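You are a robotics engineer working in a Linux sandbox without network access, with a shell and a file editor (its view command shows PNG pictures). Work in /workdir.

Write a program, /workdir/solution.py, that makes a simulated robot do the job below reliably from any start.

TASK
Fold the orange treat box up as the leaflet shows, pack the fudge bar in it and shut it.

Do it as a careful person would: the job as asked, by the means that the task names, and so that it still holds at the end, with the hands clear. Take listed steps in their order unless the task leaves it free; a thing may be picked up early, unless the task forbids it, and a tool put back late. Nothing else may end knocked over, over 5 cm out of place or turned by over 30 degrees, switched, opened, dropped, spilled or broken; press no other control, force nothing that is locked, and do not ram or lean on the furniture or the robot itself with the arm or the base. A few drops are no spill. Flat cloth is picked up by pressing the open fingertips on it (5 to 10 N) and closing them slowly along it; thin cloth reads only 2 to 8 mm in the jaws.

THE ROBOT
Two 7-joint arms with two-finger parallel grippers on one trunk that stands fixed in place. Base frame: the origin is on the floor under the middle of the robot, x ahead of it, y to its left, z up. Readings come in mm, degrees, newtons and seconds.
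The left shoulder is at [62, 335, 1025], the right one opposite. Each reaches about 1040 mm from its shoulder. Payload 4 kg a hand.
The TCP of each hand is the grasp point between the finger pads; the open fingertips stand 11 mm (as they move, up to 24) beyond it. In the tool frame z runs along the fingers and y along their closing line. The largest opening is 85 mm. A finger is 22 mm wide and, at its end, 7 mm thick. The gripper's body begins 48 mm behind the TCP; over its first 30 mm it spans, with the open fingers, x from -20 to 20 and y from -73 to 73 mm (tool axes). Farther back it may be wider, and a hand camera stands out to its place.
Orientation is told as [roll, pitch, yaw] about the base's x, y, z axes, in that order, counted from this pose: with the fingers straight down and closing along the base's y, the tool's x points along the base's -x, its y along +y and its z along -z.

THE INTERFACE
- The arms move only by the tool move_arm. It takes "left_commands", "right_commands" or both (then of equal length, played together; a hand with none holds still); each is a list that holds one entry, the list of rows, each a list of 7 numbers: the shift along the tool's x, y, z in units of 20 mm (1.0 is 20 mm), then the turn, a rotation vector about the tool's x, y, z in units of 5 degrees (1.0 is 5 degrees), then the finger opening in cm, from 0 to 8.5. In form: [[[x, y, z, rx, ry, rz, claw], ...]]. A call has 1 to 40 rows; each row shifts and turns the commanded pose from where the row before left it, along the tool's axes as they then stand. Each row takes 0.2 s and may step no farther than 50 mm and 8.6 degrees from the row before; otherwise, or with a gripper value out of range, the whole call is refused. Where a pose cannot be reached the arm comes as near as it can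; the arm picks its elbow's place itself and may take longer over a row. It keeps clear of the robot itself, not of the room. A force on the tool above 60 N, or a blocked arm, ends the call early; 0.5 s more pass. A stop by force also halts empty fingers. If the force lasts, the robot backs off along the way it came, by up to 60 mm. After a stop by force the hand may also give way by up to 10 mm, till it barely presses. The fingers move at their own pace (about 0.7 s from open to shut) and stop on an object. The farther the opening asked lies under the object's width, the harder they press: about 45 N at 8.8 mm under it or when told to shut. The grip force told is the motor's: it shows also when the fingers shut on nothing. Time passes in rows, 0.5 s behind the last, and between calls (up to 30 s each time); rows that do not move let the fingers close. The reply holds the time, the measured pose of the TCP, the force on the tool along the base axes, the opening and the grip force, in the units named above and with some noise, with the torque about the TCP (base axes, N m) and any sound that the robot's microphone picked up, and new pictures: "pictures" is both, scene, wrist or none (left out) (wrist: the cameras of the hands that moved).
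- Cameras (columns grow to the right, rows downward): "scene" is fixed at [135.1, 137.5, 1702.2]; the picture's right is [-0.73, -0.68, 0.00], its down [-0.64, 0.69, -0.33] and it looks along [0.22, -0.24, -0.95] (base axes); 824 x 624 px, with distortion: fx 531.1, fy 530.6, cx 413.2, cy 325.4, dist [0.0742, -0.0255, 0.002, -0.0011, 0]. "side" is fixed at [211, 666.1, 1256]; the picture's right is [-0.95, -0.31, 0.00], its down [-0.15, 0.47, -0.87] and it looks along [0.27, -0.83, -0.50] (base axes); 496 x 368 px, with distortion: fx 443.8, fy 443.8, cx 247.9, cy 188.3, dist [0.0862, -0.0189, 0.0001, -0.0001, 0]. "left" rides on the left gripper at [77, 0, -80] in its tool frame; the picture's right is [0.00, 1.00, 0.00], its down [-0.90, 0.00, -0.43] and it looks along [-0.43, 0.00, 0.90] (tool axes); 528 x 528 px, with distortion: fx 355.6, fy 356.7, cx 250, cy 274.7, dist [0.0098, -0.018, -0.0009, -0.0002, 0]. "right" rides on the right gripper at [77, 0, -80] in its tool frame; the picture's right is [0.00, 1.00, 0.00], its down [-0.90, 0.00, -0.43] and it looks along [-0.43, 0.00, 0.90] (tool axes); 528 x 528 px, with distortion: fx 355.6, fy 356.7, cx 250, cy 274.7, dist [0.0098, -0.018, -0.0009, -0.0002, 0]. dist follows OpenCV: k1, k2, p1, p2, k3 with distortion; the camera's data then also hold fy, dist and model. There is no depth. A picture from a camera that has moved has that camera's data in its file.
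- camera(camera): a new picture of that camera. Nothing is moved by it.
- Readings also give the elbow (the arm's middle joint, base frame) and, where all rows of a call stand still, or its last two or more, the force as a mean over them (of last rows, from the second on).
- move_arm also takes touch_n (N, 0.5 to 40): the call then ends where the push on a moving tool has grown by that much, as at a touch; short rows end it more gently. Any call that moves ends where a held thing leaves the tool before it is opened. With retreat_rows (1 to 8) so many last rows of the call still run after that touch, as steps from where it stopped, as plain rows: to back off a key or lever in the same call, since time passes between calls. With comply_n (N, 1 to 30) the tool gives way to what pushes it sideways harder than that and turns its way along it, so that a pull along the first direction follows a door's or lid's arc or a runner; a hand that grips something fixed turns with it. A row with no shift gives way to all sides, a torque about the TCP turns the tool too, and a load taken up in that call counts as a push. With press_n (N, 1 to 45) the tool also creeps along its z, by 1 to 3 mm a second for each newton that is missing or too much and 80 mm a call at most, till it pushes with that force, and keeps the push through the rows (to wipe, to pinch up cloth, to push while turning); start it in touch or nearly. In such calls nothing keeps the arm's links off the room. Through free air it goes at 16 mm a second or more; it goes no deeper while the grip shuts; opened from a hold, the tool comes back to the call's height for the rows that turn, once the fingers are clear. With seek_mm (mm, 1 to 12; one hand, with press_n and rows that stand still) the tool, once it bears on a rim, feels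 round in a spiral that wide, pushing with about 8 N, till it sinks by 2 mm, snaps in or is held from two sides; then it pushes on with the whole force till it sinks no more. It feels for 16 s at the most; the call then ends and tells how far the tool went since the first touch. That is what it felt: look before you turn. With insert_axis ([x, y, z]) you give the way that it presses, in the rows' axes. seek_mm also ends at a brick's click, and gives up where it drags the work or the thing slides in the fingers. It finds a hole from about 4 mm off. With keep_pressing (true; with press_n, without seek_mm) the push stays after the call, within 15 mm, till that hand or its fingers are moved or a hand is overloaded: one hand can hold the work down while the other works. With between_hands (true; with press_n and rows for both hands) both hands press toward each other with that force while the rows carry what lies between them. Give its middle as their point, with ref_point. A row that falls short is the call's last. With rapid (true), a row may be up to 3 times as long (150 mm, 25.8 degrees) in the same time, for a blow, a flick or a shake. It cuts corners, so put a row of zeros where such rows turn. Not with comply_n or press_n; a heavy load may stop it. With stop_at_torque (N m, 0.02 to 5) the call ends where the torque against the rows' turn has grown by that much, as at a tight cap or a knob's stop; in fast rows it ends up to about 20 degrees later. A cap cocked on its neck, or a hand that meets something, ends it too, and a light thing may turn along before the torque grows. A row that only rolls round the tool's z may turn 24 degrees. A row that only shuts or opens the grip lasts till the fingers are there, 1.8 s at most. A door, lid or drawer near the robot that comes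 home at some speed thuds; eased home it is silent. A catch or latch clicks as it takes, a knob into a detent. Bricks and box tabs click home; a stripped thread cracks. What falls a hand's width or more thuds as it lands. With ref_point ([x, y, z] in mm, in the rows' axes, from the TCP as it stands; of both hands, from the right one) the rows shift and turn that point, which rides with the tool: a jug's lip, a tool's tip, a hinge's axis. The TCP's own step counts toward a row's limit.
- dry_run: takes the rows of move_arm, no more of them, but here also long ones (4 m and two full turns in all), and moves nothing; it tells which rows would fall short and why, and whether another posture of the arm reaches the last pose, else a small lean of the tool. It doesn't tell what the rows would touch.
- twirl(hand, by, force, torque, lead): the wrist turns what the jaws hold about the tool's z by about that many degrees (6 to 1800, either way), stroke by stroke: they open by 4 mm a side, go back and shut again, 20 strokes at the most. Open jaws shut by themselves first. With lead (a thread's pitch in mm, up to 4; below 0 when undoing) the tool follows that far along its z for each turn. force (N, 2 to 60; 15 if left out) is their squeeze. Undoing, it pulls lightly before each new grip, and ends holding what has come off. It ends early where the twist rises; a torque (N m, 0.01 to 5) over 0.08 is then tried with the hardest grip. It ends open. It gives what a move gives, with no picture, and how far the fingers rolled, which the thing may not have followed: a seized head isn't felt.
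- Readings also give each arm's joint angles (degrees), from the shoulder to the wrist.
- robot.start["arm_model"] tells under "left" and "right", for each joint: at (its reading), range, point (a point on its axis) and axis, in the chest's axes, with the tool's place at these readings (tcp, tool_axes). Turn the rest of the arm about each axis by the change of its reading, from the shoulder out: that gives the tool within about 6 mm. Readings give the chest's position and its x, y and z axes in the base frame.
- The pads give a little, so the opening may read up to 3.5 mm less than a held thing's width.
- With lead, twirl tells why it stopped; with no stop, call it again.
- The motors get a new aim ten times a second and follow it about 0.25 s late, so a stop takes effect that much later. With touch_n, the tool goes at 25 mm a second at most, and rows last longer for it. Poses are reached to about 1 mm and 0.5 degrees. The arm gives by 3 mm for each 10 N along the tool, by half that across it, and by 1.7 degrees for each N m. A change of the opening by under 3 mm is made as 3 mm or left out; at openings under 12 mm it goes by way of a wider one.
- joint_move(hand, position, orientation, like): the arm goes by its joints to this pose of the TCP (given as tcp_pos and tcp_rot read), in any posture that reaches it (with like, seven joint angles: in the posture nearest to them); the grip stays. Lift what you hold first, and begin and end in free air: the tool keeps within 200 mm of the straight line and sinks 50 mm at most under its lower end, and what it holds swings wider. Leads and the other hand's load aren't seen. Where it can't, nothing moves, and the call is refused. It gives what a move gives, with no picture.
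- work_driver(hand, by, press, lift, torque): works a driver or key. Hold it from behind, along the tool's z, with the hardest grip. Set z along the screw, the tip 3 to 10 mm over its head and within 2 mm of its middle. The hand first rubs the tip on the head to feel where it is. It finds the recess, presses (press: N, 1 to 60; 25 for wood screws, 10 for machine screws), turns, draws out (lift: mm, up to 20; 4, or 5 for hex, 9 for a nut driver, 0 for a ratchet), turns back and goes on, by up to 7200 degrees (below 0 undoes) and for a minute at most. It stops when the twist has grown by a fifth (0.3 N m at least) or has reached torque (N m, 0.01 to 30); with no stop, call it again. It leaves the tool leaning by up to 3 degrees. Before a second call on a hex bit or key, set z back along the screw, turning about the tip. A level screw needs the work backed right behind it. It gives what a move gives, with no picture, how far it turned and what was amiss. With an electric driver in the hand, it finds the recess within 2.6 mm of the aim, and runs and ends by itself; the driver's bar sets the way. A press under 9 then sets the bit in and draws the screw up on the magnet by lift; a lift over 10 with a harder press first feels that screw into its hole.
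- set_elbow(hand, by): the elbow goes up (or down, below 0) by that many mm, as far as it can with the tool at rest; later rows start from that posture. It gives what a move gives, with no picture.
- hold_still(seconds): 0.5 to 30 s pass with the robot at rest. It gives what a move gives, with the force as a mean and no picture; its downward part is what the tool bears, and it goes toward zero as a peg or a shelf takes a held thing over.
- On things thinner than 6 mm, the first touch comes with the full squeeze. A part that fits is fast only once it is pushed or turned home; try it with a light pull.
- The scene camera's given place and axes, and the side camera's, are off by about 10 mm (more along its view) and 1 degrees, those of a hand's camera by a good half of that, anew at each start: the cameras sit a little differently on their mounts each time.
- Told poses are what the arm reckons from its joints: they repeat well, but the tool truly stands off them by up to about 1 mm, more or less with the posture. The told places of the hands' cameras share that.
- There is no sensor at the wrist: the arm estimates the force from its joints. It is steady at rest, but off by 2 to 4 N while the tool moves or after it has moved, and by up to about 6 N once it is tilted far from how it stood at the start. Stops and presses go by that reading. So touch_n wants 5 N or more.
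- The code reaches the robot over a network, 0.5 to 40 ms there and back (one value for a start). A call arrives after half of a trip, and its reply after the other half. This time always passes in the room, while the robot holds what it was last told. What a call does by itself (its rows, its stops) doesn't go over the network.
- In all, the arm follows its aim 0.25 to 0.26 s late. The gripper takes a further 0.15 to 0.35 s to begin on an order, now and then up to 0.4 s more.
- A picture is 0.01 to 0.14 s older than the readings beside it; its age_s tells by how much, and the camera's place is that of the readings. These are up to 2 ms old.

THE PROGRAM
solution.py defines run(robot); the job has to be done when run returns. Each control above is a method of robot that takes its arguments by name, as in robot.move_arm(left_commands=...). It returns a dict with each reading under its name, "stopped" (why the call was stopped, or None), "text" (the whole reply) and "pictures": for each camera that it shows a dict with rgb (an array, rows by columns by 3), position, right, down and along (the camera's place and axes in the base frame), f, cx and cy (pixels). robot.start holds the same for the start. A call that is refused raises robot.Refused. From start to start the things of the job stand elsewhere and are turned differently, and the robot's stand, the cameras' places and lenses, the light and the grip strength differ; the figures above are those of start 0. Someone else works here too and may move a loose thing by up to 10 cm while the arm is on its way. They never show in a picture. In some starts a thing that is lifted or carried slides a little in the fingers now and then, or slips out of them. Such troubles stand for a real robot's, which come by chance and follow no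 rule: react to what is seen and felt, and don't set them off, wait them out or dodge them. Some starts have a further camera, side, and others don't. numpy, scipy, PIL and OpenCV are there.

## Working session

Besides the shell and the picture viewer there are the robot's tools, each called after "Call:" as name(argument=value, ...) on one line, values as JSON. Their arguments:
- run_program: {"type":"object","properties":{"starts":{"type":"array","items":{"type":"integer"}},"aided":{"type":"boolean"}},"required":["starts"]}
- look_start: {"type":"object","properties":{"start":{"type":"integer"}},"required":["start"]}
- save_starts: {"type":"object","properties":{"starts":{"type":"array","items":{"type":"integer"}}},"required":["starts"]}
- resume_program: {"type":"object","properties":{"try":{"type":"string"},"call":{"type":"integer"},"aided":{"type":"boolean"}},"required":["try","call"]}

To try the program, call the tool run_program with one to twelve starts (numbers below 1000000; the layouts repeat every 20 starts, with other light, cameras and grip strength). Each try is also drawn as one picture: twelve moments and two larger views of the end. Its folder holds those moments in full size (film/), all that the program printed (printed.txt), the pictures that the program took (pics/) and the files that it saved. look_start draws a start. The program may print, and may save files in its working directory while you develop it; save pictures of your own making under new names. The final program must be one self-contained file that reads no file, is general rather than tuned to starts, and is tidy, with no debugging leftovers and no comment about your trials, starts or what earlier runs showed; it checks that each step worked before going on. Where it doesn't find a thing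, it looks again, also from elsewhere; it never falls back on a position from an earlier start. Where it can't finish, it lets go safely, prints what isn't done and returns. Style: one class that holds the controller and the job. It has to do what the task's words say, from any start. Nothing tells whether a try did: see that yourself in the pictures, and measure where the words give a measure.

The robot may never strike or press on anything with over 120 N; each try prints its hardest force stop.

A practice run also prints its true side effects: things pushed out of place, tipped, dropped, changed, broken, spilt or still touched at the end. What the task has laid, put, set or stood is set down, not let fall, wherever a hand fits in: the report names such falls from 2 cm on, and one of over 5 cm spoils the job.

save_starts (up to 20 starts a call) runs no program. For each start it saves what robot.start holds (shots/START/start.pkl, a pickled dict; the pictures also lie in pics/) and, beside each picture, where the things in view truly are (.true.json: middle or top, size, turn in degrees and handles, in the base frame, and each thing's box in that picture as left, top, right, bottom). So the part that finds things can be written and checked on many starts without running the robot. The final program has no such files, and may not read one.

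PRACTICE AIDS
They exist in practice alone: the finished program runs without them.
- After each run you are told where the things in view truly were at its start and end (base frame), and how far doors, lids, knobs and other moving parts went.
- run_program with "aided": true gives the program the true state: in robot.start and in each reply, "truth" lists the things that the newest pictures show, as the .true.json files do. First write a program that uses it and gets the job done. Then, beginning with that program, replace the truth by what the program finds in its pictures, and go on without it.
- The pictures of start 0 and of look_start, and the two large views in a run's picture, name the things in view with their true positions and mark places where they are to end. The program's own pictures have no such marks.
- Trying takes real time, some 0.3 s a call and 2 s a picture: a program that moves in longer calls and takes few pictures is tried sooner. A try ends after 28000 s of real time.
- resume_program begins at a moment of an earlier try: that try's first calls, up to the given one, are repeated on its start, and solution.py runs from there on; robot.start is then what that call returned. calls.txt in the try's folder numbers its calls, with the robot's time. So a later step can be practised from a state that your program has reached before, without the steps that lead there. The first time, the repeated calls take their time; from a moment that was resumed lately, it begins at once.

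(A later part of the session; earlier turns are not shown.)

Call:
run_program(starts=[1], aided=true)

```text
start 1: the program ran to its end; ended at 918 s after 363 calls; force stops 0; side effects: none; picture: runs/042_start1/film.png
truly, at the start (base frame, mm): orange treat box middle [427.0, -17.0, 741.0], turned -173.0 degrees; fudge bar middle [330.0, 290.0, 751.0], turned 151.0 degrees; orange treat box inside top [427.0, -21.0, 743.0], turned -173.0 degrees; orange treat box back wall middle [436.0, -94.0, 741.0], turned to -0.0 degrees (shut 90.0, open 0.0); orange treat box lid middle [446.0, -168.0, 741.0], turned to -0.0 degrees (shut 90.0, open 0.0); orange treat box left back ear middle [543.0, -79.0, 741.0], turned to 0.0 degrees (shut 90.0, open 0.0); orange treat box left lid wing middle [540.0, -158.0, 741.0], turned to 0.0 degrees (shut 90.0, open 0.0); orange treat box right back ear middle [330.0, -106.0, 741.0], turned to 0.0 degrees (shut 90.0, open 0.0); orange treat box right lid wing middle [352.0, -181.0, 741.0], turned to 0.0 degrees (shut 90.0, open 0.0); orange treat box tuck flap middle [454.0, -240.0, 741.0], turned to -0.0 degrees (shut 90.0, open 0.0); orange treat box left outer wall middle [539.0, -3.0, 741.0], turned to -0.0 degrees (shut 90.0, open 0.0); orange treat box left front ear middle [524.0, 71.0, 741.0], turned to -0.0 degrees (shut 90.0, open 0.0); orange treat box right outer wall middle [315.0, -31.0, 741.0], turned to -0.0 degrees (shut 90.0, open 0.0); orange treat box front wall middle [417.0, 59.0, 741.0], turned to 0.0 degrees (shut 90.0, open 0.0); orange treat box left wall top middle [567.0, 0.0, 741.0], turned to 0.0 degrees (shut 90.0, open 0.0); orange treat box right wall top middle [287.0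, -35.0, 741.0], turned to -0.0 degrees (shut 90.0, open 0.0)
truly, at the end (base frame, mm): orange treat box middle [499.0, 2.0, 741.0], turned -91.0 degrees; fudge bar middle [489.0, 0.0, 754.0], turned 89.0 degrees; orange treat box inside top [503.0, 2.0, 743.0], turned -91.0 degrees; orange treat box tuck flap middle [508.0, 2.0, 902.0], turned to 35.0 degrees (shut 90.0, open 0.0); orange treat box right lid wing middle [521.0, -83.0, 836.0], turned to 63.1 degrees (shut 90.0, open 0.0); orange treat box left lid wing middle [525.0, 86.0, 836.0], turned to 65.5 degrees (shut 90.0, open 0.0); orange treat box lid middle [538.0, 1.0, 840.0], turned to 17.0 degrees (shut 90.0, open 0.0); orange treat box left inner wall middle [501.0, 95.0, 790.0], turned to 74.8 degrees (shut 90.0, open 0.0); orange treat box right wall top middle [497.0, -83.0, 791.0], turned to 87.3 degrees (shut 90.0, open 0.0); orange treat box left wall top middle [501.0, 120.0, 784.0], turned to 46.5 degrees (shut 90.0, open 0.0); orange treat box right outer wall middle [497.0, -86.0, 766.0], turned to 89.4 degrees (shut 90.0, open 0.0); orange treat box right inner wall middle [497.0, -79.0, 767.0], turned to 91.9 degrees (shut 90.0, open 0.0); orange treat box left front ear middle [471.0, 88.0, 764.0], turned to 89.3 degrees (shut 90.0, open 0.0); orange treat box right front ear middle [467.0, -82.0, 764.0], turned to 89.4 degrees (shut 90.0, open 0.0); orange treat box left outer wall middle [501.0, 106.0, 761.0], turned to 52.3 degrees (shut 90.0, open 0.0); orange treat box left back ear middle [531.0, 88.0, 765.0], turned to 85.6 degrees (shut 90.0, open 0.0)
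truly, parts that move: orange treat box back wall turns from 90 (shut) to 0 (open) degrees: -0 at the start, -0 to 135.5 on the way, 88.8 at the end; orange treat box lid turns from 90 (shut) to 0 (open) degrees: -0 at the start, -0.8 to 33.9 on the way, 17 at the end; orange treat box left back ear turns from 90 (shut) to 0 (open) degrees: 0 at the start, -1.5 to 164.9 on the way, 85.6 at the end; orange treat box left lid wing turns from 90 (shut) to 0 (open) degrees: 0 at the start, -0.6 to 117.1 on the way, 65.5 at the end; orange treat box right back ear turns from 90 (shut) to 0 (open) degrees: 0 at the start, -1.4 to 169.8 on the way, 89.4 at the end; orange treat box right lid wing turns from 90 (shut) to 0 (open) degrees: 0 at the start, 0 to 116.6 on the way, 63.1 at the end; orange treat box tuck flap turns from 90 (shut) to 0 (open) degrees: -0 at the start, -0 to 44.7 on the way, 35 at the end; orange treat box left outer wall turns from 90 (shut) to 0 (open) degrees: -0 at the start, -0.1 to 90.3 on the way, 52.3 at the end
Not done: folding the wings in and what follows it (it has not worked in 4 tries).
```

```bash
cd /workdir && cat runs/042_start1/printed.txt && grep -v '^  [0-9]' runs/042_start1/log.txt | cut -c1-230; ls -la --time-style=full-iso runs/042_start1/{log.txt,solution.py,d001*}; du -sh runs/042_start1; df -h /workdir | tail -1
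```

```text
Not done: folding the wings in and what follows it (it has not worked in 4 tries).
 1 survey:3 L R  | box[17 27 1] -83 t0 
 6 withdraw:8 L R  | box[17 27 1] -83 t0 
   fudge true [330.0, 290.0, 751.0] 151.0 t 0 est-true [2. 0. 0.]
 11 survey:32 L R  | box[2 0 1] -0 t0 
 12 feel_table:5 L R  | box[2 0 1] -0 t0 
 13 feel_table:6 L R  | box[2 0 1] -0 t0  stopped in row 6 (left hand): the force on the tool changed by as much as was asked; the commanded pose now lies on the row's line, as far along as the tool got
 14 feel_table:8 L e[0 1 4] F[1 2 9] R e[0 0 4] F[2 0 9]  | box[2 0 1] -0 t0 
 15 feel_table:12 L R  | box[2 0 1] -0 t0 
 16 withdraw:8 L R  | box[2 0 1] -0 t0 
LOOK 20 t43 [finding the box and the fudge bar] TRUE 427 -17 -173 t0  ERR [ 2.4  0.3 -0.1]  q0.00
survey edge 198.0 table {'left': np.float64(740.0), 'right': np.float64(739.6)}
   fudge true [330.0, 290.0, 751.0] 151.0 t 0 est-true [  6. -12.  -1.]
 21 shift_blank:15 L R  | box[-0 0 1] -0 t0 
 22 shift_blank:15 L R  | box[-0 0 1] -0 t0 
 25 shift_blank:16 L R  | box[-0 0 1] -0 t0 
 26 shift_blank:17 L R F[1 2 4]  | box[-0 0 2] -0 t0 
 27 shift_blank:18 L F[-2 -2 4] R F[4 0 4]  | box[91 41 2] 83 t0 
 28 shift_blank:19 L R  | box[91 41 2] 83 t0 
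 29 withdraw:8 L R  | box[-1 -1 2] 0 t0 
LOOK 33 t73 [turning the blank] TRUE 341 -69 -90 t0  ERR [ 1.2 -0.6  0.5]  q0.00
 34 withdraw:8 L R  | box[-0 0 2] 0 t0 
LOOK 38 t75 [turning the blank] TRUE 341 -69 -90 t0  ERR [0. 0. 0.]  q0.00
 39 calibrate:6 L R  | box[-0 0 2] 0 t0 
 42 calibrate:6 L R  | box[-0 0 2] 0 t0 
calib True [-2.8  2.1 -7.9 -0.8  0.4  0.1] [  2.    4.  -11.2   0.6   0.1   0.3]
 45 withdraw:8 L R  | box[-1 1 2] 0 t0 
LOOK 49 t105 [turning the blank] TRUE 341 -69 -90 t0  ERR [-0.5 -1.1 -0.1]  q0.00
 50 break_back_crease:6 L R  | box[-0 0 2] 0 t0 
 51 break_back_crease:6 L R  | box[-0 0 2] 0 t0 
 54 break_back_crease:7 L R  | box[-0 0 2] 0 t0 
 55 break_back_crease:8 L R e[0 0 13] F[5 -5 27]  | box[-0 0 2] 0 t0 
 56 break_back_crease:9 L e[-1 -4 0] F[1 -9 0] r e[-1 1 13] F[4 -3 27]  | box[-0 2 2] -0 t0 
 57 break_back_crease:10 L e[0 -3 3] F[-3 -8 5] w50/2 r e[-1 2 13] F[3 -2 27]  | box[-1 19 41] -0 t48 F=6 B=48 lO=2 rO=2
 58 break_back_crease:11 L r e[-1 2 13] F[3 -2 27]  | box[-0 4 17] -0 t17 B=17 lO=2 rO=2
 59 break_back_crease:12 R  | box[1 0 1] -0 t0 B=17
 60 withdraw:8 L R  | box[1 0 1] -0 t0 
LOOK 64 t154 [creasing the back wall] TRUE 341 -70 -90 t0 B=17 q0.00
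 65 break_front_crease:5 L R  | box[0 -0 1] -0 t0 
 66 break_front_crease:5 L R  | box[0 -0 1] -0 t0 B=17
 69 break_front_crease:6 L R  | box[0 -0 1] -0 t0 B=17
 70 break_front_crease:7 L R e[1 0 22] F[8 -5 48]  | box[0 -0 1] -0 t0 B=17
 71 break_front_crease:8 L e[-1 -14  0] F[-1 -20  2] R e[1 9 22] F[7 8 47]  | box[0 -0 1] -0 t0 B=17
 72 break_front_crease:9 L e[-1 -12  3] F[-2 -18  9] w51/2 r e[1 10 22] F[7 8 47]  | box[0 -0 1] -0 t0 F=41 B=17
 73 break_front_crease:10 L R  | box[0 -0 2] -0 t0 F=17 B=17
 74 withdraw:8 L R  | box[0 -0 2] -0 t0 F=17
LOOK 78 t198 [creasing the front wall] TRUE 341 -70 -90 t0 F=17 B=17 q0.00
 79 raise_front:12 L R  | box[0 -0 2] -0 t0 F=17
 80 raise_front:12 L R  | box[0 -0 2] -0 t0 F=17 B=17
 83 raise_front:13 L R  | box[0 -0 2] -0 t0 F=17 B=17
 84 raise_front:14 L R e[0 0 15] F[5 -4 36]  | box[0 -0 1] -0 t0 F=17 B=17
 85 raise_front:15 L e[1 -3 3] F[-2 -6 7] r e[0 0 15] F[4 -3 35]  | box[0 1 1] -0 t0 F=138 B=17 lfe=-5 rfe=-5
 86 raise_front:18 L r e[0 0 15] F[4 -3 36]  | box[0 1 1] -0 t0 F=69 B=17
 87 raise_front:19 R  | box[0 1 2] -0 t0 F=69 B=17
 88 withdraw:8 L R  | box[0 1 2] -0 t0 F=69
LOOK 92 t245 [raising the front wall] TRUE 342 -70 -91 t0 F=69 B=17 q0.00
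 93 raise_back:13 L R J[ 7 -4 -5 114 -13 68 172]  | box[0 0 2] -0 t0 F=69
 94 raise_back:13 L R  | box[0 0 2] -0 t0 F=69 B=17
 97 raise_back:14 L R  | box[0 0 2] -0 t0 F=69 B=17
 98 raise_back:15 L e[0 -1 10] F[-3 1 28]  | box[0 0 2] -0 t0 F=69 B=17
 99 raise_back:16 l e[0 -1 10] F[-3 1 28] R  | box[0 0 2] -0 t0 F=69 B=17
 100 raise_back:17 l e[0 -1 10] F[-3 1 28] R  | box[0 0 2] -0 t0 F=69 B=136 lid=11 tk=3
 101 raise_back:20 l e[0 -1 10] F[-3 1 28] R  | box[0 0 2] -0 t0 F=69 B=68
 102 raise_back:21 L R  | box[0 0 2] -0 t0 F=69 B=68
 103 withdraw:8 L R J[ 6 -3 -7 116 -13 65 172]  | box[0 0 2] -0 t0 
LOOK 107 t298 [raising the back wall] TRUE 342 -70 -91 t0 F=69 B=68 q0.00
 108 drag_tray:9 L  | box[0 0 2] 0 t0 
 109 drag_tray:9 L  | box[0 0 2] 0 t0 F=69 B=68
 111 drag_tray:10 L w3/34  | box[0 0 1] 0 t0 F=82 B=66
 112 drag_tray:11 L w3/34  | box[-71 143 2] 1 t0 F=82 B=60
 113 drag_tray:13 L  | box[1 -1 1] 0 t0 F=69 B=60
 114 withdraw:8 L R  | box[1 -1 1] 0 t0 
LOOK 118 t324 [sliding the box] TRUE 486 -1 -90 t0 F=69 B=60 q0.00
 119 fold_ears:9 L R  | box[-0 -0 1] 0 t0 
 120 fold_ears:9 L R  | box[-0 -0 1] 0 t0 
 123 fold_ears:10 L  | box[-0 -0 1] 0 t0 F=69 B=60
 124 fold_ears:11 L e[0 0 10] F[-3 -3 21]  | box[-0 -0 1] 0 t0 F=69 B=60
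 125 fold_ears:19 l e[0 0 10] F[-3 -3 22] R  | box[-0 -0 1] 0 t0 B=66 rbe=10
 126 fold_ears:19 l e[0 0 10] F[-3 -3 22] R  | box[-0 -0 1] 0 t0 F=69 B=62 rbe=170
 127 fold_ears:19 l e[0 0 10] F[-3 -3 22] R  | box[-0 -0 1] 0 t0 F=69 B=62 rbe=86
 128 fold_ears:19 l e[1 0 10] F[-1 -3 21] R  | box[-0 -0 1] 0 t0 F=69 B=62 rfe=9 rbe=86
 129 fold_ears:19 l e[1 0 10] F[-1 -2 21] R  | box[-0 -0 1] 0 t0 F=60 B=62 rfe=172 rbe=86
 130 fold_ears:19 l e[1 0 10] F[-1 -3 22] R  | box[-0 -0 1] 0 t0 F=60 B=62 rfe=87 rbe=86
 131 fold_ears:20 L  | box[-0 -0 2] 0 t0 F=60 B=62 rfe=87 rbe=86
 132 withdraw:8 L R  | box[-0 -0 2] 0 t0 rfe=87 rbe=86
LOOK 136 t366 [folding the ears in] TRUE 486 -1 -90 t0 F=60 B=62 rfe=87 rbe=86 q0.00
 137 fold_ears:9 L R  | box[0 -0 2] 0 t0 rfe=87 rbe=86
 138 fold_ears:9 L R  | box[0 -0 2] 0 t0 rfe=87 rbe=86
 141 fold_ears:10 R  | box[0 -0 2] 0 t0 F=60 B=62 rfe=87 rbe=86
 142 fold_ears:11 R e[0 0 10] F[4 -4 22]  | box[-1 -0 2] 0 t0 F=60 B=62 rfe=87 rbe=86
 143 fold_ears:19 L r e[0 0 10] F[4 -4 23]  | box[-1 -0 2] 0 t0 B=67 lbe=13 rfe=87 rbe=86
 144 fold_ears:19 L r e[0 1 10] F[3 -4 22]  | box[-1 2 6] -1 t3 F=60 B=51 lbe=165 rfe=87 rbe=86 rO=3
 145 fold_ears:19 L r e[0 1 10] F[3 -4 22]  | box[-1 2 1] -1 t0 F=60 B=51 lbe=83 rfe=87 rbe=86
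 146 fold_ears:19 L r e[0 1 10] F[3 -4 22]  | box[-1 2 1] -1 t0 F=66 B=51 lfe=8 lbe=83 rfe=87 rbe=86
 147 fold_ears:19 L r e[0 1 10] F[3 -4 22]  | box[-1 2 1] -1 t0 F=51 B=51 lfe=172 lbe=83 rfe=87 rbe=86
 148 fold_ears:19 L r e[-1 1 10] F[3 -4 22]  | box[-1 2 1] -1 t0 F=53 B=51 lfe=91 lbe=83 rfe=87 rbe=86
 149 fold_ears:20 R  | box[-1 2 2] -1 t0 F=53 B=51 lfe=91 lbe=83 rfe=87 rbe=86
 150 withdraw:8 L R  | box[-1 2 2] -1 t0 lfe=91 lbe=83 rfe=87 rbe=86
LOOK 154 t409 [folding the ears in] TRUE 488 -0 -91 t0 F=53 B=51 lfe=91 lbe=83 rfe=87 rbe=86 q0.00
 155 curl_side:13 L R  | box[-0 0 2] 0 t0 lfe=91 lbe=83 rfe=87 rbe=86
 156 curl_side:13 L R  | box[-0 0 2] 0 t0 F=53 B=51 lfe=91 lbe=83 rfe=87 rbe=86
 159 curl_side:14 L R  | box[-0 0 2] 0 t0 F=53 B=51 lfe=91 lbe=83 rfe=87 rbe=86
 160 curl_side:15 L e[0 0 16] F[-6 -8 35] R  | box[-0 0 1] 0 t0 F=53 B=51 lfe=91 lbe=83 rfe=87 rbe=86
 161 curl_side:16 l e[0 0 16] F[-6 -8 35] R e[8 -1 1] F[14 -2 2] w37/7  | box[-0 0 1] 0 t0 F=53 B=51 lfe=91 lbe=83 rfe=87 rbe=86
 162 curl_side:17 l e[0 0 16] F[-6 -8 35] R  | box[-0 0 1] 0 t0 F=53 B=51 lfe=91 lbe=83 rfe=87 rbe=86 rT=12 rI=96
 163 curl_side:18 l e[0 0 16] F[-6 -8 35] R  | box[-0 0 1] 0 t0 F=53 B=51 lfe=91 lbe=83 rfe=87 rbe=86 rI=46
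 164 curl_side:19 L  | box[-0 0 1] 0 t0 F=53 B=51 lfe=91 lbe=83 rfe=87 rbe=86 rI=46
 165 withdraw:8 L R  | box[-0 0 1] 0 t0 lfe=91 lbe=83 rfe=87 rbe=86 rI=46
LOOK 169 t446 [curling a side wall] TRUE 488 0 -91 t0 F=53 B=51 lfe=91 lbe=83 rfe=87 rbe=86 rI=46 q0.00
 170 crease_side:16 L R  | box[0 0 1] 0 t0 lfe=91 lbe=83 rfe=87 rbe=86 rI=46
 171 crease_side:16 L R  | box[0 0 1] 0 t0 F=53 B=51 lfe=91 lbe=83 rfe=87 rbe=86 rI=46
 174 crease_side:17 L R  | box[0 0 1] 0 t0 F=53 B=51 lfe=91 lbe=83 rfe=87 rbe=86 rI=46
 175 crease_side:18 L e[0 1 16] F[-6 -7 33] R  | box[0 0 1] 0 t0 F=53 B=51 lfe=91 lbe=83 rfe=87 rbe=86 rI=46
 176 crease_side:19 l e[0 1 16] F[-5 -7 33] R  | box[0 0 1] 0 t0 F=53 B=51 lfe=91 lbe=83 rfe=87 rbe=86 rO=2 rT=4 rI=65
 177 crease_side:20 l e[0 1 16] F[-6 -7 33] R e[2 -1 -1] F[ 3  2 -10] w3/34  | box[1 0 2] 0 t0 F=53 B=51 lfe=91 lbe=83 rfe=89 rbe=89 rO=89 rT=-2 rI=3
 178 crease_side:21 l e[1 1 16] F[-5 -6 32] R e[1 -1 2] w8/2  | box[1 0 1] 0 t0 F=53 B=51 lfe=91 lbe=83 rfe=87 rbe=87 rO=87 rT=-2 rI=13
 179 crease_side:22 l e[1 1 16] F[-5 -6 32] R w3/34  | box[1 0 1] 0 t0 F=53 B=51 lfe=91 lbe=83 rfe=90 rbe=90 rO=90 rT=-3 rI=4
 180 crease_side:23 l e[1 1 16] F[-5 -6 32] R e[2 -1 2] F[6 2 3] w4/34  | box[1 0 1] 0 t0 F=53 B=51 lfe=91 lbe=83 rfe=87 rbe=86 rO=13 rT=85 rI=21
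 181 crease_side:24 l e[1 1 16] F[-5 -6 32] R  | box[1 0 1] 0 t0 F=53 B=51 lfe=91 lbe=83 rfe=87 rbe=86 rO=30 rT=42 rI=20
 182 crease_side:25 L  | box[0 0 1] 0 t0 F=53 B=51 lfe=91 lbe=83 rfe=87 rbe=86 rO=30 rT=42 rI=20
 183 withdraw:8 L R  | box[0 0 1] 0 t0 lfe=91 lbe=83 rfe=87 rbe=86 rO=30 rT=42 rI=20
LOOK 187 t494 [creasing a side wall] TRUE 488 0 -91 t0 F=53 B=51 lfe=91 lbe=83 rfe=87 rbe=86 rO=30 rT=42 rI=20 q0.00
 188 curl_side:13 L R  | box[-0 0 1] 0 t0 lfe=91 lbe=83 rfe=87 rbe=86 rO=30 rT=42 rI=20
 189 curl_side:13 L R  | box[-0 0 1] 0 t0 F=53 B=51 lbe=83 rfe=87 rbe=86 rO=30 rT=42 rI=20
 192 curl_side:14 L R  | box[-0 0 1] 0 t0 F=53 B=51 lfe=91 lbe=83 rfe=87 rbe=86 rO=30 rT=42 rI=20
 193 curl_side:15 L R e[-1 0 16] F[7 -7 33]  | box[-0 0 1] 0 t0 F=53 B=51 lfe=91 lbe=83 rfe=87 rbe=86 rO=30 rT=42 rI=20
 194 curl_side:16 L e[-8 0 1] F[-12 -3  2] w38/6 r e[-1 1 16] F[8 -7 34]  | box[-0 0 1] 0 t0 F=53 B=51 lfe=91 lbe=83 rfe=87 rbe=86 rO=30 rT=42 rI=20
 195 curl_side:17 L r e[-1 1 16] F[7 -7 34]  | box[-0 0 1] 0 t0 F=53 B=51 lfe=91 lbe=83 lT=13 lI=95 rfe=87 rbe=86 rO=30 rT=42 rI=20
 196 curl_side:18 L r e[-1 1 16] F[8 -7 34]  | box[-0 0 1] 0 t0 F=53 B=51 lfe=91 lbe=83 lI=46 rfe=87 rbe=86 rO=30 rT=42 rI=20
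 197 curl_side:19 R  | box[-0 0 1] 0 t0 F=53 B=51 lfe=91 lbe=83 lI=46 rfe=87 rbe=86 rO=30 rT=42 rI=20
 198 withdraw:8 L R  | box[-0 0 1] 0 t0 lfe=91 lbe=83 lI=46 rfe=87 rbe=86 rO=30 rT=42 rI=20
LOOK 202 t531 [curling a side wall] TRUE 488 -0 -91 t0 F=53 B=51 lfe=91 lbe=83 lI=46 rfe=87 rbe=86 rO=30 rT=42 rI=20 q0.00
 203 crease_side:16 L R  | box[-0 0 1] 0 t0 lfe=91 lbe=83 lI=46 rfe=87 rbe=86 rO=30 rT=42 rI=20
 204 crease_side:16 L R  | box[-0 0 1] 0 t0 F=53 B=51 lfe=91 lbe=83 lI=46 rfe=87 rbe=86 rO=30 rT=42 rI=20
 207 crease_side:17 L R  | box[-0 0 1] 0 t0 F=53 B=51 lfe=91 lbe=83 lI=46 rfe=87 rbe=86 rO=30 rT=42 rI=20
 208 crease_side:18 L R e[0 1 16] F[8 -6 33]  | box[-0 0 1] 0 t0 F=53 B=51 lfe=91 lbe=83 lI=46 rfe=87 rbe=86 rO=30 rT=42 rI=20
 209 crease_side:19 L r e[0 1 16] F[8 -6 33]  | box[-0 0 1] 0 t0 F=53 B=51 lfe=91 lbe=83 lO=2 lT=5 lI=63 rfe=87 rbe=86 rO=30 rT=42 rI=20
 210 crease_side:20 L e[-1 0 -3] F[-2  3 -10] w3/33 r e[-1 1 16] F[6 -7 33]  | box[-1 0 2] 0 t0 F=53 B=51 lfe=91 lbe=89 lO=90 lI=2 rfe=87 rbe=86 rO=30 rT=42 rI=20
 211 crease_side:21 L w7/2 r e[-1 1 16] F[6 -6 32]  | box[-1 0 1] 0 t0 F=53 B=51 lfe=91 lbe=88 lO=87 lI=10 rfe=87 rbe=86 rO=30 rT=42 rI=20
 212 crease_side:22 L w3/33 r e[-1 1 16] F[6 -7 33]  | box[-1 0 1] 0 t0 F=53 B=51 lfe=91 lbe=90 lO=90 lT=-2 lI=2 rfe=87 rbe=86 rO=30 rT=42 rI=20
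 213 crease_side:23 L e[-1 0 2] F[-2 -1 7] w4/34 r e[-1 1 16] F[5 -6 32]  | box[-1 0 1] 0 t0 F=53 B=51 lfe=91 lbe=83 lO=15 lT=94 lI=10 rfe=87 rbe=86 rO=30 rT=42 rI=20
 214 crease_side:24 L r e[-1 2 16] F[6 -6 32]  | box[-1 0 1] 0 t0 F=53 B=51 lfe=91 lbe=83 lO=31 lT=47 lI=18 rfe=87 rbe=86 rO=30 rT=42 rI=20
 215 crease_side:25 R  | box[-0 0 1] 0 t0 F=53 B=51 lfe=91 lbe=83 lO=31 lT=47 lI=18 rfe=87 rbe=86 rO=30 rI=20
 216 withdraw:8 L R  | box[-0 0 1] 0 t0 lfe=91 lbe=83 lO=31 lT=47 lI=18 rfe=87 rbe=86 rO=30 rT=42 rI=20
LOOK 220 t580 [creasing a side wall] TRUE 488 0 -91 t0 F=53 B=51 lfe=91 lbe=83 lO=31 lT=47 lI=18 rfe=87 rbe=86 rO=30 rT=42 rI=20 q0.00
 221 lock_side:23 L R  | box[-0 0 1] 0 t0 lfe=91 lbe=83 lO=31 lT=47 lI=18 rfe=87 rbe=86 rT=42 rI=20
 222 lock_side:23 L R  | box[-0 0 1] 0 t0 B=51 lfe=91 lbe=83 lO=31 lT=47 lI=18 rfe=87 rbe=86 rO=30 rT=42 rI=20
 225 lock_side:24 L  | box[-0 0 1] 0 t0 F=53 B=51 lfe=91 lbe=83 lO=31 lT=47 lI=18 rfe=87 rO=30 rT=42 rI=20
 226 lock_side:25 L  | box[-0 0 1] 0 t0 F=54 B=51 lfe=92 lbe=84 lO=31 lT=47 lI=18 rfe=87 rO=30 rT=42 rI=20
 227 lock_side:26 L e[1 1 4] F[-1 1 6]  | box[-0 0 1] 0 t0 F=91 B=91 lfe=93 lbe=85 lO=31 lT=47 lI=18 rT=42 rI=20
 228 lock_side:27 l e[1 1 4] F[1 1 7] R  | box[-0 0 1] 0 t0 F=80 B=89 lfe=92 lbe=85 lO=31 lT=47 lI=18 rfe=87 rbe=86 rO=30 rT=42 rI=20
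 229 lock_side:28 l e[1 1 4] F[0 1 6] R  | box[-0 0 2] 0 t0 B=90 lfe=92 lbe=84 lO=31 lT=47 lI=18 rfe=89 rbe=89 rO=90 rT=43 rI=32
 230 lock_side:29 R F[3 0 3] w37/2  | box[-1 -1 1] 0 t0 F=81 lfe=92 lbe=85 lO=31 lT=47 lI=18 rfe=94 rbe=90 rO=90 rT=71 rI=61
 232 lock_side:30 L e[1 1 3] F[1 0 8] R w9/22  | box[-1 -1 1] 0 t0 F=84 lfe=94 lbe=86 lO=31 lT=47 lI=18 rfe=90 rbe=90 rO=90 rT=74 rI=106
 232 lock_side:30 l e[1 1 3] F[1 0 8] R w9/22  | box[-1 -1 1] 0 t0 F=84 lfe=94 lbe=86 lO=31 lT=47 lI=18 rfe=90 rbe=90 rO=90 rT=74 rI=106
 233 lock_side:33 l e[1 1 3] F[1 1 8] R  | box[-1 -1 1] 0 t0 lfe=94 lbe=86 lO=31 lT=47 lI=18 rfe=89 rbe=90 rO=90 rT=74 rI=105
 234 lock_side:35 l e[1 1 3] F[1 1 7] R e[-3 1 14] F[3 -3 26]  | box[-1 -1 1] 0 t0 lfe=94 lbe=86 lO=31 lT=47 lI=18 rfe=90 rbe=90 rO=90 rT=88 rI=93 heard: click, click
 235 lock_side:36 L e[0 0 -2] R  | box[0 -1 1] 0 t0 lfe=91 lbe=86 lO=32 lT=47 lI=18 rfe=89 rO=89 rT=87 rI=92
 236 withdraw:8 L e[0 1 -3] R  | box[0 -1 1] 0 t0 lfe=91 lbe=86 lT=47 lI=18 rfe=89 rbe=89 rO=89 rT=87 rI=92
LOOK 240 t632 [locking a side wall] TRUE 487 0 -91 t0 F=84 B=90 lfe=91 lbe=86 lO=32 lT=47 lI=18 rfe=89 rbe=89 rO=89 rT=87 rI=92 q0.00
 241 lock_side:18 L R  | box[0 0 1] 0 t0 lfe=91 lbe=86 lT=47 lI=18 rfe=89 rbe=89 rO=89 rT=87 rI=92
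 242 lock_side:18 L R  | box[0 0 1] 0 t0 F=87 B=91 lT=47 lI=18 rfe=89 rbe=89 rO=89 rT=87 rI=92
 245 lock_side:19 R  | box[0 0 1] 0 t0 F=87 B=91 lT=47 lI=18 rfe=89 rbe=89 rO=89 rT=87 rI=92
 246 lock_side:20 R e[-1 0 8] F[3 -2 16]  | box[0 0 1] 0 t0 F=88 B=91 lT=47 lI=18 rfe=90 rbe=90 rO=90 rT=87 rI=92
 247 lock_side:27 L r e[-1 0 8] F[2 -2 16]  | box[0 0 1] 0 t0 F=88 lfe=91 lbe=86 lO=32 lT=47 lI=18 rfe=90 rbe=90 rO=90 rT=87 rI=92
 248 lock_side:28 L w38/1 r e[-1 0 8] F[3 -2 16]  | box[0 0 2] 0 t0 lfe=91 lbe=89 lO=89 lT=48 lI=30 rfe=90 rbe=90 rO=90 rT=87 rI=92
 249 lock_side:29 L w38/2 r e[-1 0 8] F[3 -1 16]  | box[0 0 1] 0 t0 F=88 lfe=91 lbe=90 lO=90 lT=76 lI=54 rfe=90 rbe=90 rO=90 rT=87 rI=92
 250 lock_side:30 L e[0 -1 7] F[-3 -2 14] w10/26 r e[-1 0 8] F[3 -1 15]  | box[0 0 1] 0 t0 F=88 lfe=90 lbe=90 lO=90 lT=70 lI=111 rfe=90 rbe=90 rO=90 rT=88 rI=92
 251 lock_side:33 L r e[-1 0 8] F[2 -1 15]  | box[0 0 1] 0 t0 lfe=90 lbe=90 lO=90 lT=70 lI=109 rfe=90 rbe=90 rO=90 rT=88 rI=92
 252 lock_side:35 L e[2 -1 15] F[-2 -3 28] r e[-1 0 8] F[2 -1 15]  | box[0 0 1] 0 t0 lfe=90 lbe=90 lO=90 lT=70 lI=108 rfe=90 rbe=90 rO=90 rT=88 rI=92
 253 lock_side:36 L R  | box[-2 0 1] 0 t0 lfe=90 lbe=90 lO=90 lT=70 lI=108 rfe=89 rO=89 rT=87 rI=92
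 254 withdraw:8 L R  | box[-2 0 1] 0 t0 lfe=90 lbe=90 lO=90 lT=70 lI=108 rfe=89 rO=89 rT=87 rI=92
LOOK 258 t688 [locking a side wall] TRUE 487 2 -91 t0 F=88 B=91 lfe=90 lbe=90 lO=90 lT=70 lI=108 rfe=89 rbe=89 rO=89 rT=87 rI=92 q0.00
   fudge true [330.0, 290.0, 751.0] 151.0 t 0 est-true [-1.  2. -1.]
 259 withdraw:8 L R  | box[-0 0 1] 0 t0 lfe=90 lbe=90 lO=90 lT=70 lI=108 rfe=89 rbe=89 rO=89 rT=87 rI=92
 262 pick_fudge:8 L  | box[-0 0 1] 0 t0 lfe=90 lO=90 lT=70 lI=108 rfe=89 rbe=89 rO=89 rT=87 rI=92
 263 pick_fudge:10 L  | box[-0 0 1] 0 t0 lfe=90 lbe=90 lO=90 lT=70 lI=108 rfe=89 rbe=89 rO=89 rT=87 rI=92
   fudge true [330.0, 290.0, 751.0] 151.0 t 0 est-true [ 0.3 -1.   0. ]
 265 pick_fudge:10 L  | box[-0 0 1] 0 t0 F=88 lfe=90 lbe=90 lO=90 lT=70 lI=108 rfe=89 rO=89 rT=87 rI=92
   fudge true [330.0, 290.0, 751.0] 151.0 t 0 est-true [-1.  -0.7  0.7]
 267 pick_fudge:14 L  | box[-0 0 1] 0 t0 F=88 lfe=90 lbe=90 lO=90 lT=70 lI=108 rfe=89 rO=89 rT=87 rI=92
 268 pick_fudge:15 L  | box[-0 0 1] 0 t0 F=88 lfe=90 lbe=90 lO=90 lT=70 lI=108 rfe=89 rO=89 rT=87 rI=92
 269 pick_fudge:17 L w46/5  | box[-0 0 1] 0 t0 F=88 lfe=90 lbe=90 lO=90 lT=70 lI=108 rfe=89 rO=89 rT=87 rI=92
 270 pick_fudge:18 L w46/4  | box[-0 0 1] 0 t0 F=88 lfe=90 lbe=90 lO=90 lT=70 lI=108 rfe=89 rO=89 rT=87 rI=92
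 271 pack_fudge:5 L w46/4  | box[-0 0 1] 0 t0 F=88 B=91 lfe=90 lO=90 lT=70 lI=108 rfe=89 rO=89 rT=87 rI=92
 272 pack_fudge:6 L w46/4  | box[-0 0 1] 0 t0 F=88 B=91 lfe=90 lbe=90 lO=90 lT=70 lI=108 rfe=89 rbe=89 rO=89 rT=87 rI=92
 273 pack_fudge:7 L  | box[-0 0 1] 0 t0 F=88 B=91 lfe=89 lbe=87 lO=52 lT=48 lI=62 rfe=89 rbe=89 rO=89 rT=87 rI=92
 274 pack_fudge:8 L  | box[-0 0 1] 0 t0 F=88 B=91 lfe=89 lbe=87 lO=52 lT=48 lI=62 rfe=89 rT=87 rI=92
 275 withdraw:8 L R  | box[-0 0 1] 0 t0 lfe=89 lO=52 lT=48 lI=62 rfe=89 rbe=89 rO=89 rT=87 rI=92
LOOK 279 t728 [packing the fudge bar] TRUE 487 2 -91 t0 F=88 B=91 lfe=89 lbe=87 lO=52 lT=48 lI=62 rfe=89 rbe=89 rO=89 rT=87 rI=92 q0.00
   fudge true [479.0, 0.0, 754.0] 89.0 t 0 est-true [-0.7  1.   0. ]
 280 fold_wings:21 L R  | box[-0 0 1] 0 t0 lfe=89 lO=52 lT=48 lI=62 rfe=89 rbe=89 rO=89 rT=87 rI=92
 281 fold_wings:21 L R  | box[-0 0 1] 0 t0 lfe=89 lbe=87 lO=52 lT=48 lI=62 rbe=89 rO=89 rT=87 rI=92
 284 fold_wings:22 L R  | box[-0 0 1] 0 t0 lfe=89 lbe=87 lO=52 lT=48 lI=62 rbe=89 rO=89 rT=87 rI=92
 285 fold_wings:23 L w3/34 R w3/34  | box[1 0 2] 0 t0 lfe=89 lbe=87 lO=51 lT=48 lI=62 rbe=89 rO=89 rT=87 rI=92
 286 fold_wings:24 L w3/34 R w3/34  | box[-0 -2 2] 0 t0 lid=2 lfe=89 lbe=85 lO=54 lT=52 lI=65 lw=95 rbe=89 rO=89 rT=87 rI=92 rw=94
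 287 fold_wings:25 L e[0 4 12] F[-2 5 19] w3/34 R e[0 4 13] F[2 6 24] w3/34  | box[-0 4 4] 0 t3 lid=34 lfe=89 lbe=88 lO=60 lT=9 lI=113 lw=96 rfe=89 rO=89 rT=87 rI=92 rw=95
 288 leave:1 l e[0 5 12] F[-1 6 19] w3/34 R  | box[-0 3 4] 0 t2 lid=33 lfe=89 lbe=90 lO=60 lT=12 lI=110 lw=96 rfe=89 rO=89 rT=87 rI=92 rw=80
 289 leave:2 l e[0 5 11] F[1 7 18] w3/33 R  | box[-0 3 3] 0 t2 F=91 B=92 lid=33 lfe=89 lbe=90 lO=60 lT=14 lI=108 lw=96 rO=89 rT=87 rw=80
 290 fold_wings:27 l e[0 5 11] F[0 8 15] w3/34 R e[-1 1 4] F[2 1 10] w24/1  | box[-0 2 3] 0 t1 F=91 B=92 lid=34 tk=20 lfe=90 lbe=90 lO=61 lT=15 lI=107 lw=96 rfe=89 rT=87 rw=81
 291 fold_wings:28 l e[0 5 11] F[0 6 15] w3/34 R e[-2 2 5] F[-1 1 13] w22/2  | box[-0 2 3] 0 t1 F=91 B=92 lid=34 tk=32 lfe=90 lbe=90 lO=61 lT=15 lI=107 lw=96 rfe=89 rT=87 rw=81
 292 leave:1 L r e[-1 0 3] F[1 0 8]  | box[-0 2 1] 0 t0 F=91 lid=33 tk=43 lfe=90 lbe=90 lO=60 lT=26 lI=97 lw=93 rfe=89 rT=87 rI=92 rw=80
 293 leave:2 L r e[-1 0 3] F[0 0 7]  | box[-0 2 1] 0 t0 F=91 lid=33 tk=45 lO=60 lT=28 lI=94 lw=88 rfe=89 rbe=90 rO=89 rT=87 rI=92 rw=80
 294 fold_wings:30 R  | box[-0 2 1] 0 t0 F=91 lid=15 tk=37 lfe=89 lT=40 lI=80 lw=57 rfe=89 rbe=90 rO=89 rT=87 rI=92 rw=53
 295 fold_wings:31 R  | box[-0 2 1] 0 t0 F=91 lid=15 tk=37 lfe=89 lbe=88 lO=55 lT=40 lI=80 lw=57 rfe=89 rT=87 rI=92 rw=53
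 296 withdraw:8 L R  | box[-0 2 1] 0 t0 lid=15 tk=37 lfe=89 lO=55 lT=40 lI=80 lw=57 rfe=89 rbe=90 rO=89 rT=87 rI=92 rw=53
LOOK 300 t778 [folding the wings in] TRUE 489 2 -91 t0 F=91 B=92 lid=15 tk=37 lfe=89 lbe=88 lO=55 lT=40 lI=80 lw=57 rfe=89 rbe=90 rO=89 rT=87 rI=92 rw=53 q0.00
 301 fold_wings:21 L R  | box[-0 -0 1] 0 t0 lid=15 tk=37 lfe=89 lO=55 lT=40 lI=80 lw=57 rfe=89 rbe=90 rO=89 rT=87 rI=92 rw=53
 302 fold_wings:21 L R  | box[-0 -0 1] 0 t0 lid=15 tk=37 lfe=89 lbe=88 lO=55 lT=40 lI=80 lw=57 rfe=89 rO=89 rT=87 rI=92 rw=53
 305 fold_wings:22 L R  | box[-0 -0 1] 0 t0 lid=15 tk=37 lfe=89 lbe=88 lO=55 lT=40 lI=80 lw=57 rbe=90 rO=89 rT=87 rI=92 rw=53
 306 fold_wings:23 L R  | box[-0 -0 1] 0 t0 lid=15 tk=37 lfe=89 lbe=88 lO=55 lT=40 lI=80 lw=57 rbe=90 rO=89 rT=87 rI=92 rw=53
 307 fold_wings:24 L R  | box[1 3 2] 0 t0 lid=13 tk=34 lfe=89 lbe=86 lT=43 lI=77 lw=115 rfe=89 rbe=89 rO=89 rT=87 rI=92 rw=117
 308 fold_wings:25 L R  | box[1 3 1] 0 t0 F=91 lfe=89 lbe=86 lO=52 lT=45 lI=76 lw=62 rfe=89 rbe=89 rO=89 rT=87 rI=92 rw=59
 309 leave:1 R  | box[1 3 1] 0 t0 F=91 lid=17 lfe=89 lbe=86 lO=52 lT=45 lI=76 lw=62 rfe=89 rO=89 rT=87 rI=92 rw=59
 310 leave:2 R  | box[1 3 1] 0 t0 F=91 B=89 lid=17 tk=34 lfe=89 lbe=86 lO=52 lT=45 lI=76 lw=62 rO=89 rT=87 rw=59
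 311 fold_wings:27 R  | box[1 3 1] 0 t0 F=91 B=89 lid=17 tk=34 lfe=89 lbe=86 lO=52 lT=45 lI=76 lw=62 rfe=89 rT=87 rw=59
 312 fold_wings:28 R  | box[1 3 1] 0 t0 F=91 B=89 lid=17 tk=34 lfe=89 lbe=86 lO=52 lT=45 lI=76 lw=62 rfe=89 rT=87 rw=59
 313 leave:1 L  | box[1 3 1] 0 t0 F=91 lid=17 tk=34 lfe=89 lbe=86 lO=52 lT=45 lI=76 lw=62 rfe=89 rT=87 rI=92 rw=59
 314 leave:2 L  | box[1 3 1] 0 t0 F=91 lid=17 tk=34 lO=52 lT=45 lI=76 lw=62 rfe=89 rbe=89 rO=89 rT=87 rI=92 rw=59
 315 fold_wings:30 R  | box[1 3 1] 0 t0 F=91 lid=17 tk=34 lfe=89 lT=45 lI=76 lw=62 rfe=89 rbe=89 rO=89 rT=87 rI=92 rw=59
 316 fold_wings:31 R  | box[1 3 1] 0 t0 F=91 lid=17 tk=34 lfe=89 lbe=86 lO=52 lT=45 lI=76 lw=62 rfe=89 rT=87 rI=92 rw=59
 317 withdraw:8 L R  | box[1 3 1] 0 t0 lid=17 tk=34 lfe=89 lO=52 lT=45 lI=76 lw=62 rfe=89 rbe=89 rO=89 rT=87 rI=92 rw=59
LOOK 321 t824 [folding the wings in] TRUE 492 1 -91 t0 F=91 B=89 lid=17 tk=34 lfe=89 lbe=86 lO=52 lT=45 lI=76 lw=62 rfe=89 rbe=89 rO=89 rT=87 rI=92 rw=59 q0.00
 322 fold_wings:21 L R  | box[-0 -0 1] 0 t0 lid=17 tk=34 lfe=89 lO=52 lT=45 lI=76 lw=62 rfe=89 rbe=89 rO=89 rT=87 rI=92 rw=59
 323 fold_wings:21 L R  | box[-0 -0 1] 0 t0 lid=17 tk=34 lbe=86 lO=52 lT=45 lI=76 lw=62 rfe=89 rbe=89 rO=89 rT=87 rI=92 rw=59
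 326 fold_wings:22 L R  | box[-0 -0 1] 0 t0 lid=17 tk=34 lbe=86 lO=52 lT=45 lI=76 lw=62 rfe=89 rbe=89 rO=89 rT=87 rI=92 rw=59
 327 fold_wings:23 L R  | box[-0 -0 1] 0 t0 lid=17 tk=34 lbe=86 lO=52 lT=45 lI=76 lw=62 rfe=89 rbe=89 rO=89 rT=87 rI=92 rw=59
 328 fold_wings:24 L R  | box[-0 3 1] 0 t0 lid=13 tk=34 lfe=89 lbe=86 lT=46 lI=75 lw=117 rfe=89 rbe=89 rO=89 rT=87 rI=92 rw=116
 329 fold_wings:25 L R  | box[-0 3 1] 0 t0 F=91 lfe=89 lbe=86 lO=52 lT=46 lI=75 lw=64 rfe=89 rbe=89 rO=89 rT=87 rI=92 rw=62
 330 leave:1 R  | box[-0 3 1] 0 t0 F=91 lid=17 lfe=89 lbe=86 lO=52 lT=46 lI=75 lw=64 rfe=89 rO=89 rT=87 rI=92 rw=62
 331 leave:2 R  | box[-0 3 1] 0 t0 F=91 B=89 lid=17 tk=34 lfe=89 lbe=86 lO=52 lT=46 lI=75 lw=64 rO=89 rT=87 rw=62
 332 fold_wings:27 R  | box[-0 3 1] 0 t0 F=91 B=89 lid=17 tk=34 lfe=89 lbe=86 lO=52 lT=46 lI=75 lw=64 rfe=89 rT=87 rw=62
 333 fold_wings:28 R  | box[-0 3 1] 0 t0 F=91 B=89 lid=17 tk=34 lfe=89 lbe=86 lO=52 lT=46 lI=75 lw=64 rfe=89 rT=87 rw=62
 334 leave:1 L  | box[-0 3 1] 0 t0 F=91 lid=17 tk=34 lfe=89 lbe=86 lO=52 lT=46 lI=75 lw=64 rfe=89 rT=87 rI=92 rw=62
 335 leave:2 L  | box[-0 3 1] 0 t0 F=91 lid=17 tk=34 lO=52 lT=46 lI=75 lw=64 rfe=89 rbe=89 rO=89 rT=87 rI=92 rw=62
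 336 fold_wings:30 R  | box[-0 3 1] 0 t0 F=91 lid=17 tk=34 lfe=89 lT=46 lI=75 lw=64 rfe=89 rbe=89 rO=89 rT=87 rI=92 rw=62
 337 fold_wings:31 R  | box[-0 3 1] 0 t0 F=91 lid=17 tk=34 lfe=89 lbe=86 lO=52 lT=46 lI=75 lw=64 rfe=89 rT=87 rI=92 rw=62
 338 withdraw:8 L R  | box[-0 3 1] 0 t0 lid=17 tk=34 lfe=89 lO=52 lT=46 lI=75 lw=64 rfe=89 rbe=89 rO=89 rT=87 rI=92 rw=62
LOOK 342 t870 [folding the wings in] TRUE 495 1 -91 t0 F=91 B=89 lid=17 tk=34 lfe=89 lbe=86 lO=52 lT=46 lI=75 lw=64 rfe=89 rbe=89 rO=89 rT=87 rI=92 rw=62 q0.00
 343 fold_wings:21 L R  | box[-0 -0 1] 0 t0 lid=17 tk=34 lfe=89 lO=52 lT=46 lI=75 lw=64 rfe=89 rbe=89 rO=89 rT=87 rI=92 rw=62
 344 fold_wings:21 L R  | box[-0 -0 1] 0 t0 lid=17 tk=34 lbe=86 lO=52 lT=46 lI=75 lw=64 rfe=89 rbe=89 rO=89 rT=87 rI=92 rw=62
 347 fold_wings:22 L R  | box[-0 -0 1] 0 t0 lid=17 tk=34 lbe=86 lO=52 lT=46 lI=75 lw=64 rfe=89 rbe=89 rO=89 rT=87 rI=92 rw=62
 348 fold_wings:23 L R  | box[-0 -0 1] 0 t0 lid=17 tk=34 lbe=86 lO=52 lT=46 lI=75 lw=64 rfe=89 rbe=89 rO=89 rT=87 rI=92 rw=62
 349 fold_wings:24 L R  | box[-0 3 1] 0 t0 lid=13 tk=35 lfe=89 lbe=86 lT=46 lI=74 lw=117 rfe=89 rbe=89 rO=89 rT=87 rI=92 rw=116
 350 fold_wings:25 L R  | box[-1 4 1] 0 t0 F=91 lfe=89 lbe=86 lO=52 lT=46 lI=75 lw=66 rfe=89 rbe=89 rO=89 rT=87 rI=92 rw=63
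 351 leave:1 R  | box[-1 4 1] 0 t0 F=91 lid=17 lfe=89 lbe=86 lO=52 lT=46 lI=75 lw=66 rfe=89 rO=89 rT=87 rI=92 rw=63
 352 leave:2 R  | box[-1 4 1] 0 t0 F=91 B=89 lid=17 tk=35 lfe=89 lbe=86 lO=52 lT=46 lI=75 lw=66 rO=89 rT=87 rw=63
 353 fold_wings:27 R  | box[-1 4 1] 0 t0 F=91 B=89 lid=17 tk=35 lfe=89 lbe=86 lO=52 lT=46 lI=75 lw=66 rfe=89 rT=87 rw=63
 354 fold_wings:28 R  | box[-1 4 1] 0 t0 F=91 B=89 lid=17 tk=35 lfe=89 lbe=86 lO=52 lT=46 lI=75 lw=66 rfe=89 rT=87 rw=63
 355 leave:1 L  | box[-1 4 1] 0 t0 F=91 lid=17 tk=35 lfe=89 lbe=86 lO=52 lT=46 lI=75 lw=66 rfe=89 rT=87 rI=92 rw=63
 356 leave:2 L  | box[-1 4 1] 0 t0 F=91 lid=17 tk=35 lO=52 lT=46 lI=75 lw=66 rfe=89 rbe=89 rO=89 rT=87 rI=92 rw=63
 357 fold_wings:30 R  | box[-1 4 1] 0 t0 F=91 lid=17 tk=35 lfe=89 lT=46 lI=75 lw=66 rfe=89 rbe=89 rO=89 rT=87 rI=92 rw=63
 358 fold_wings:31 R  | box[-1 4 1] 0 t0 F=91 lid=17 tk=35 lfe=89 lbe=86 lO=52 lT=46 lI=75 lw=66 rfe=89 rT=87 rI=92 rw=63
 359 withdraw:8 L R  | box[-1 4 1] 0 t0 lid=17 tk=35 lfe=89 lO=52 lT=46 lI=75 lw=66 rfe=89 rbe=89 rO=89 rT=87 rI=92 rw=63
LOOK 363 t918 [folding the wings in] TRUE 499 2 -91 t0 F=91 B=89 lid=17 tk=35 lfe=89 lbe=86 lO=52 lT=46 lI=75 lw=66 rfe=89 rbe=89 rO=89 rT=87 rI=92 rw=63 q0.00
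END folding the wings in 363 calls
-rw-r--r-- 1 agent agent  7819 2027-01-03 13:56:47.321749534 +0000 runs/042_start1/d001_fudge.pkl
-rw-r--r-- 1 agent agent 25165 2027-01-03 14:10:56.621436732 +0000 runs/042_start1/log.txt
-rw-r--r-- 1 agent agent 65691 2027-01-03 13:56:28.339697855 +0000 runs/042_start1/solution.py
37M	runs/042_start1
/dev/vda        252G  2.2G   79G   3% /
```

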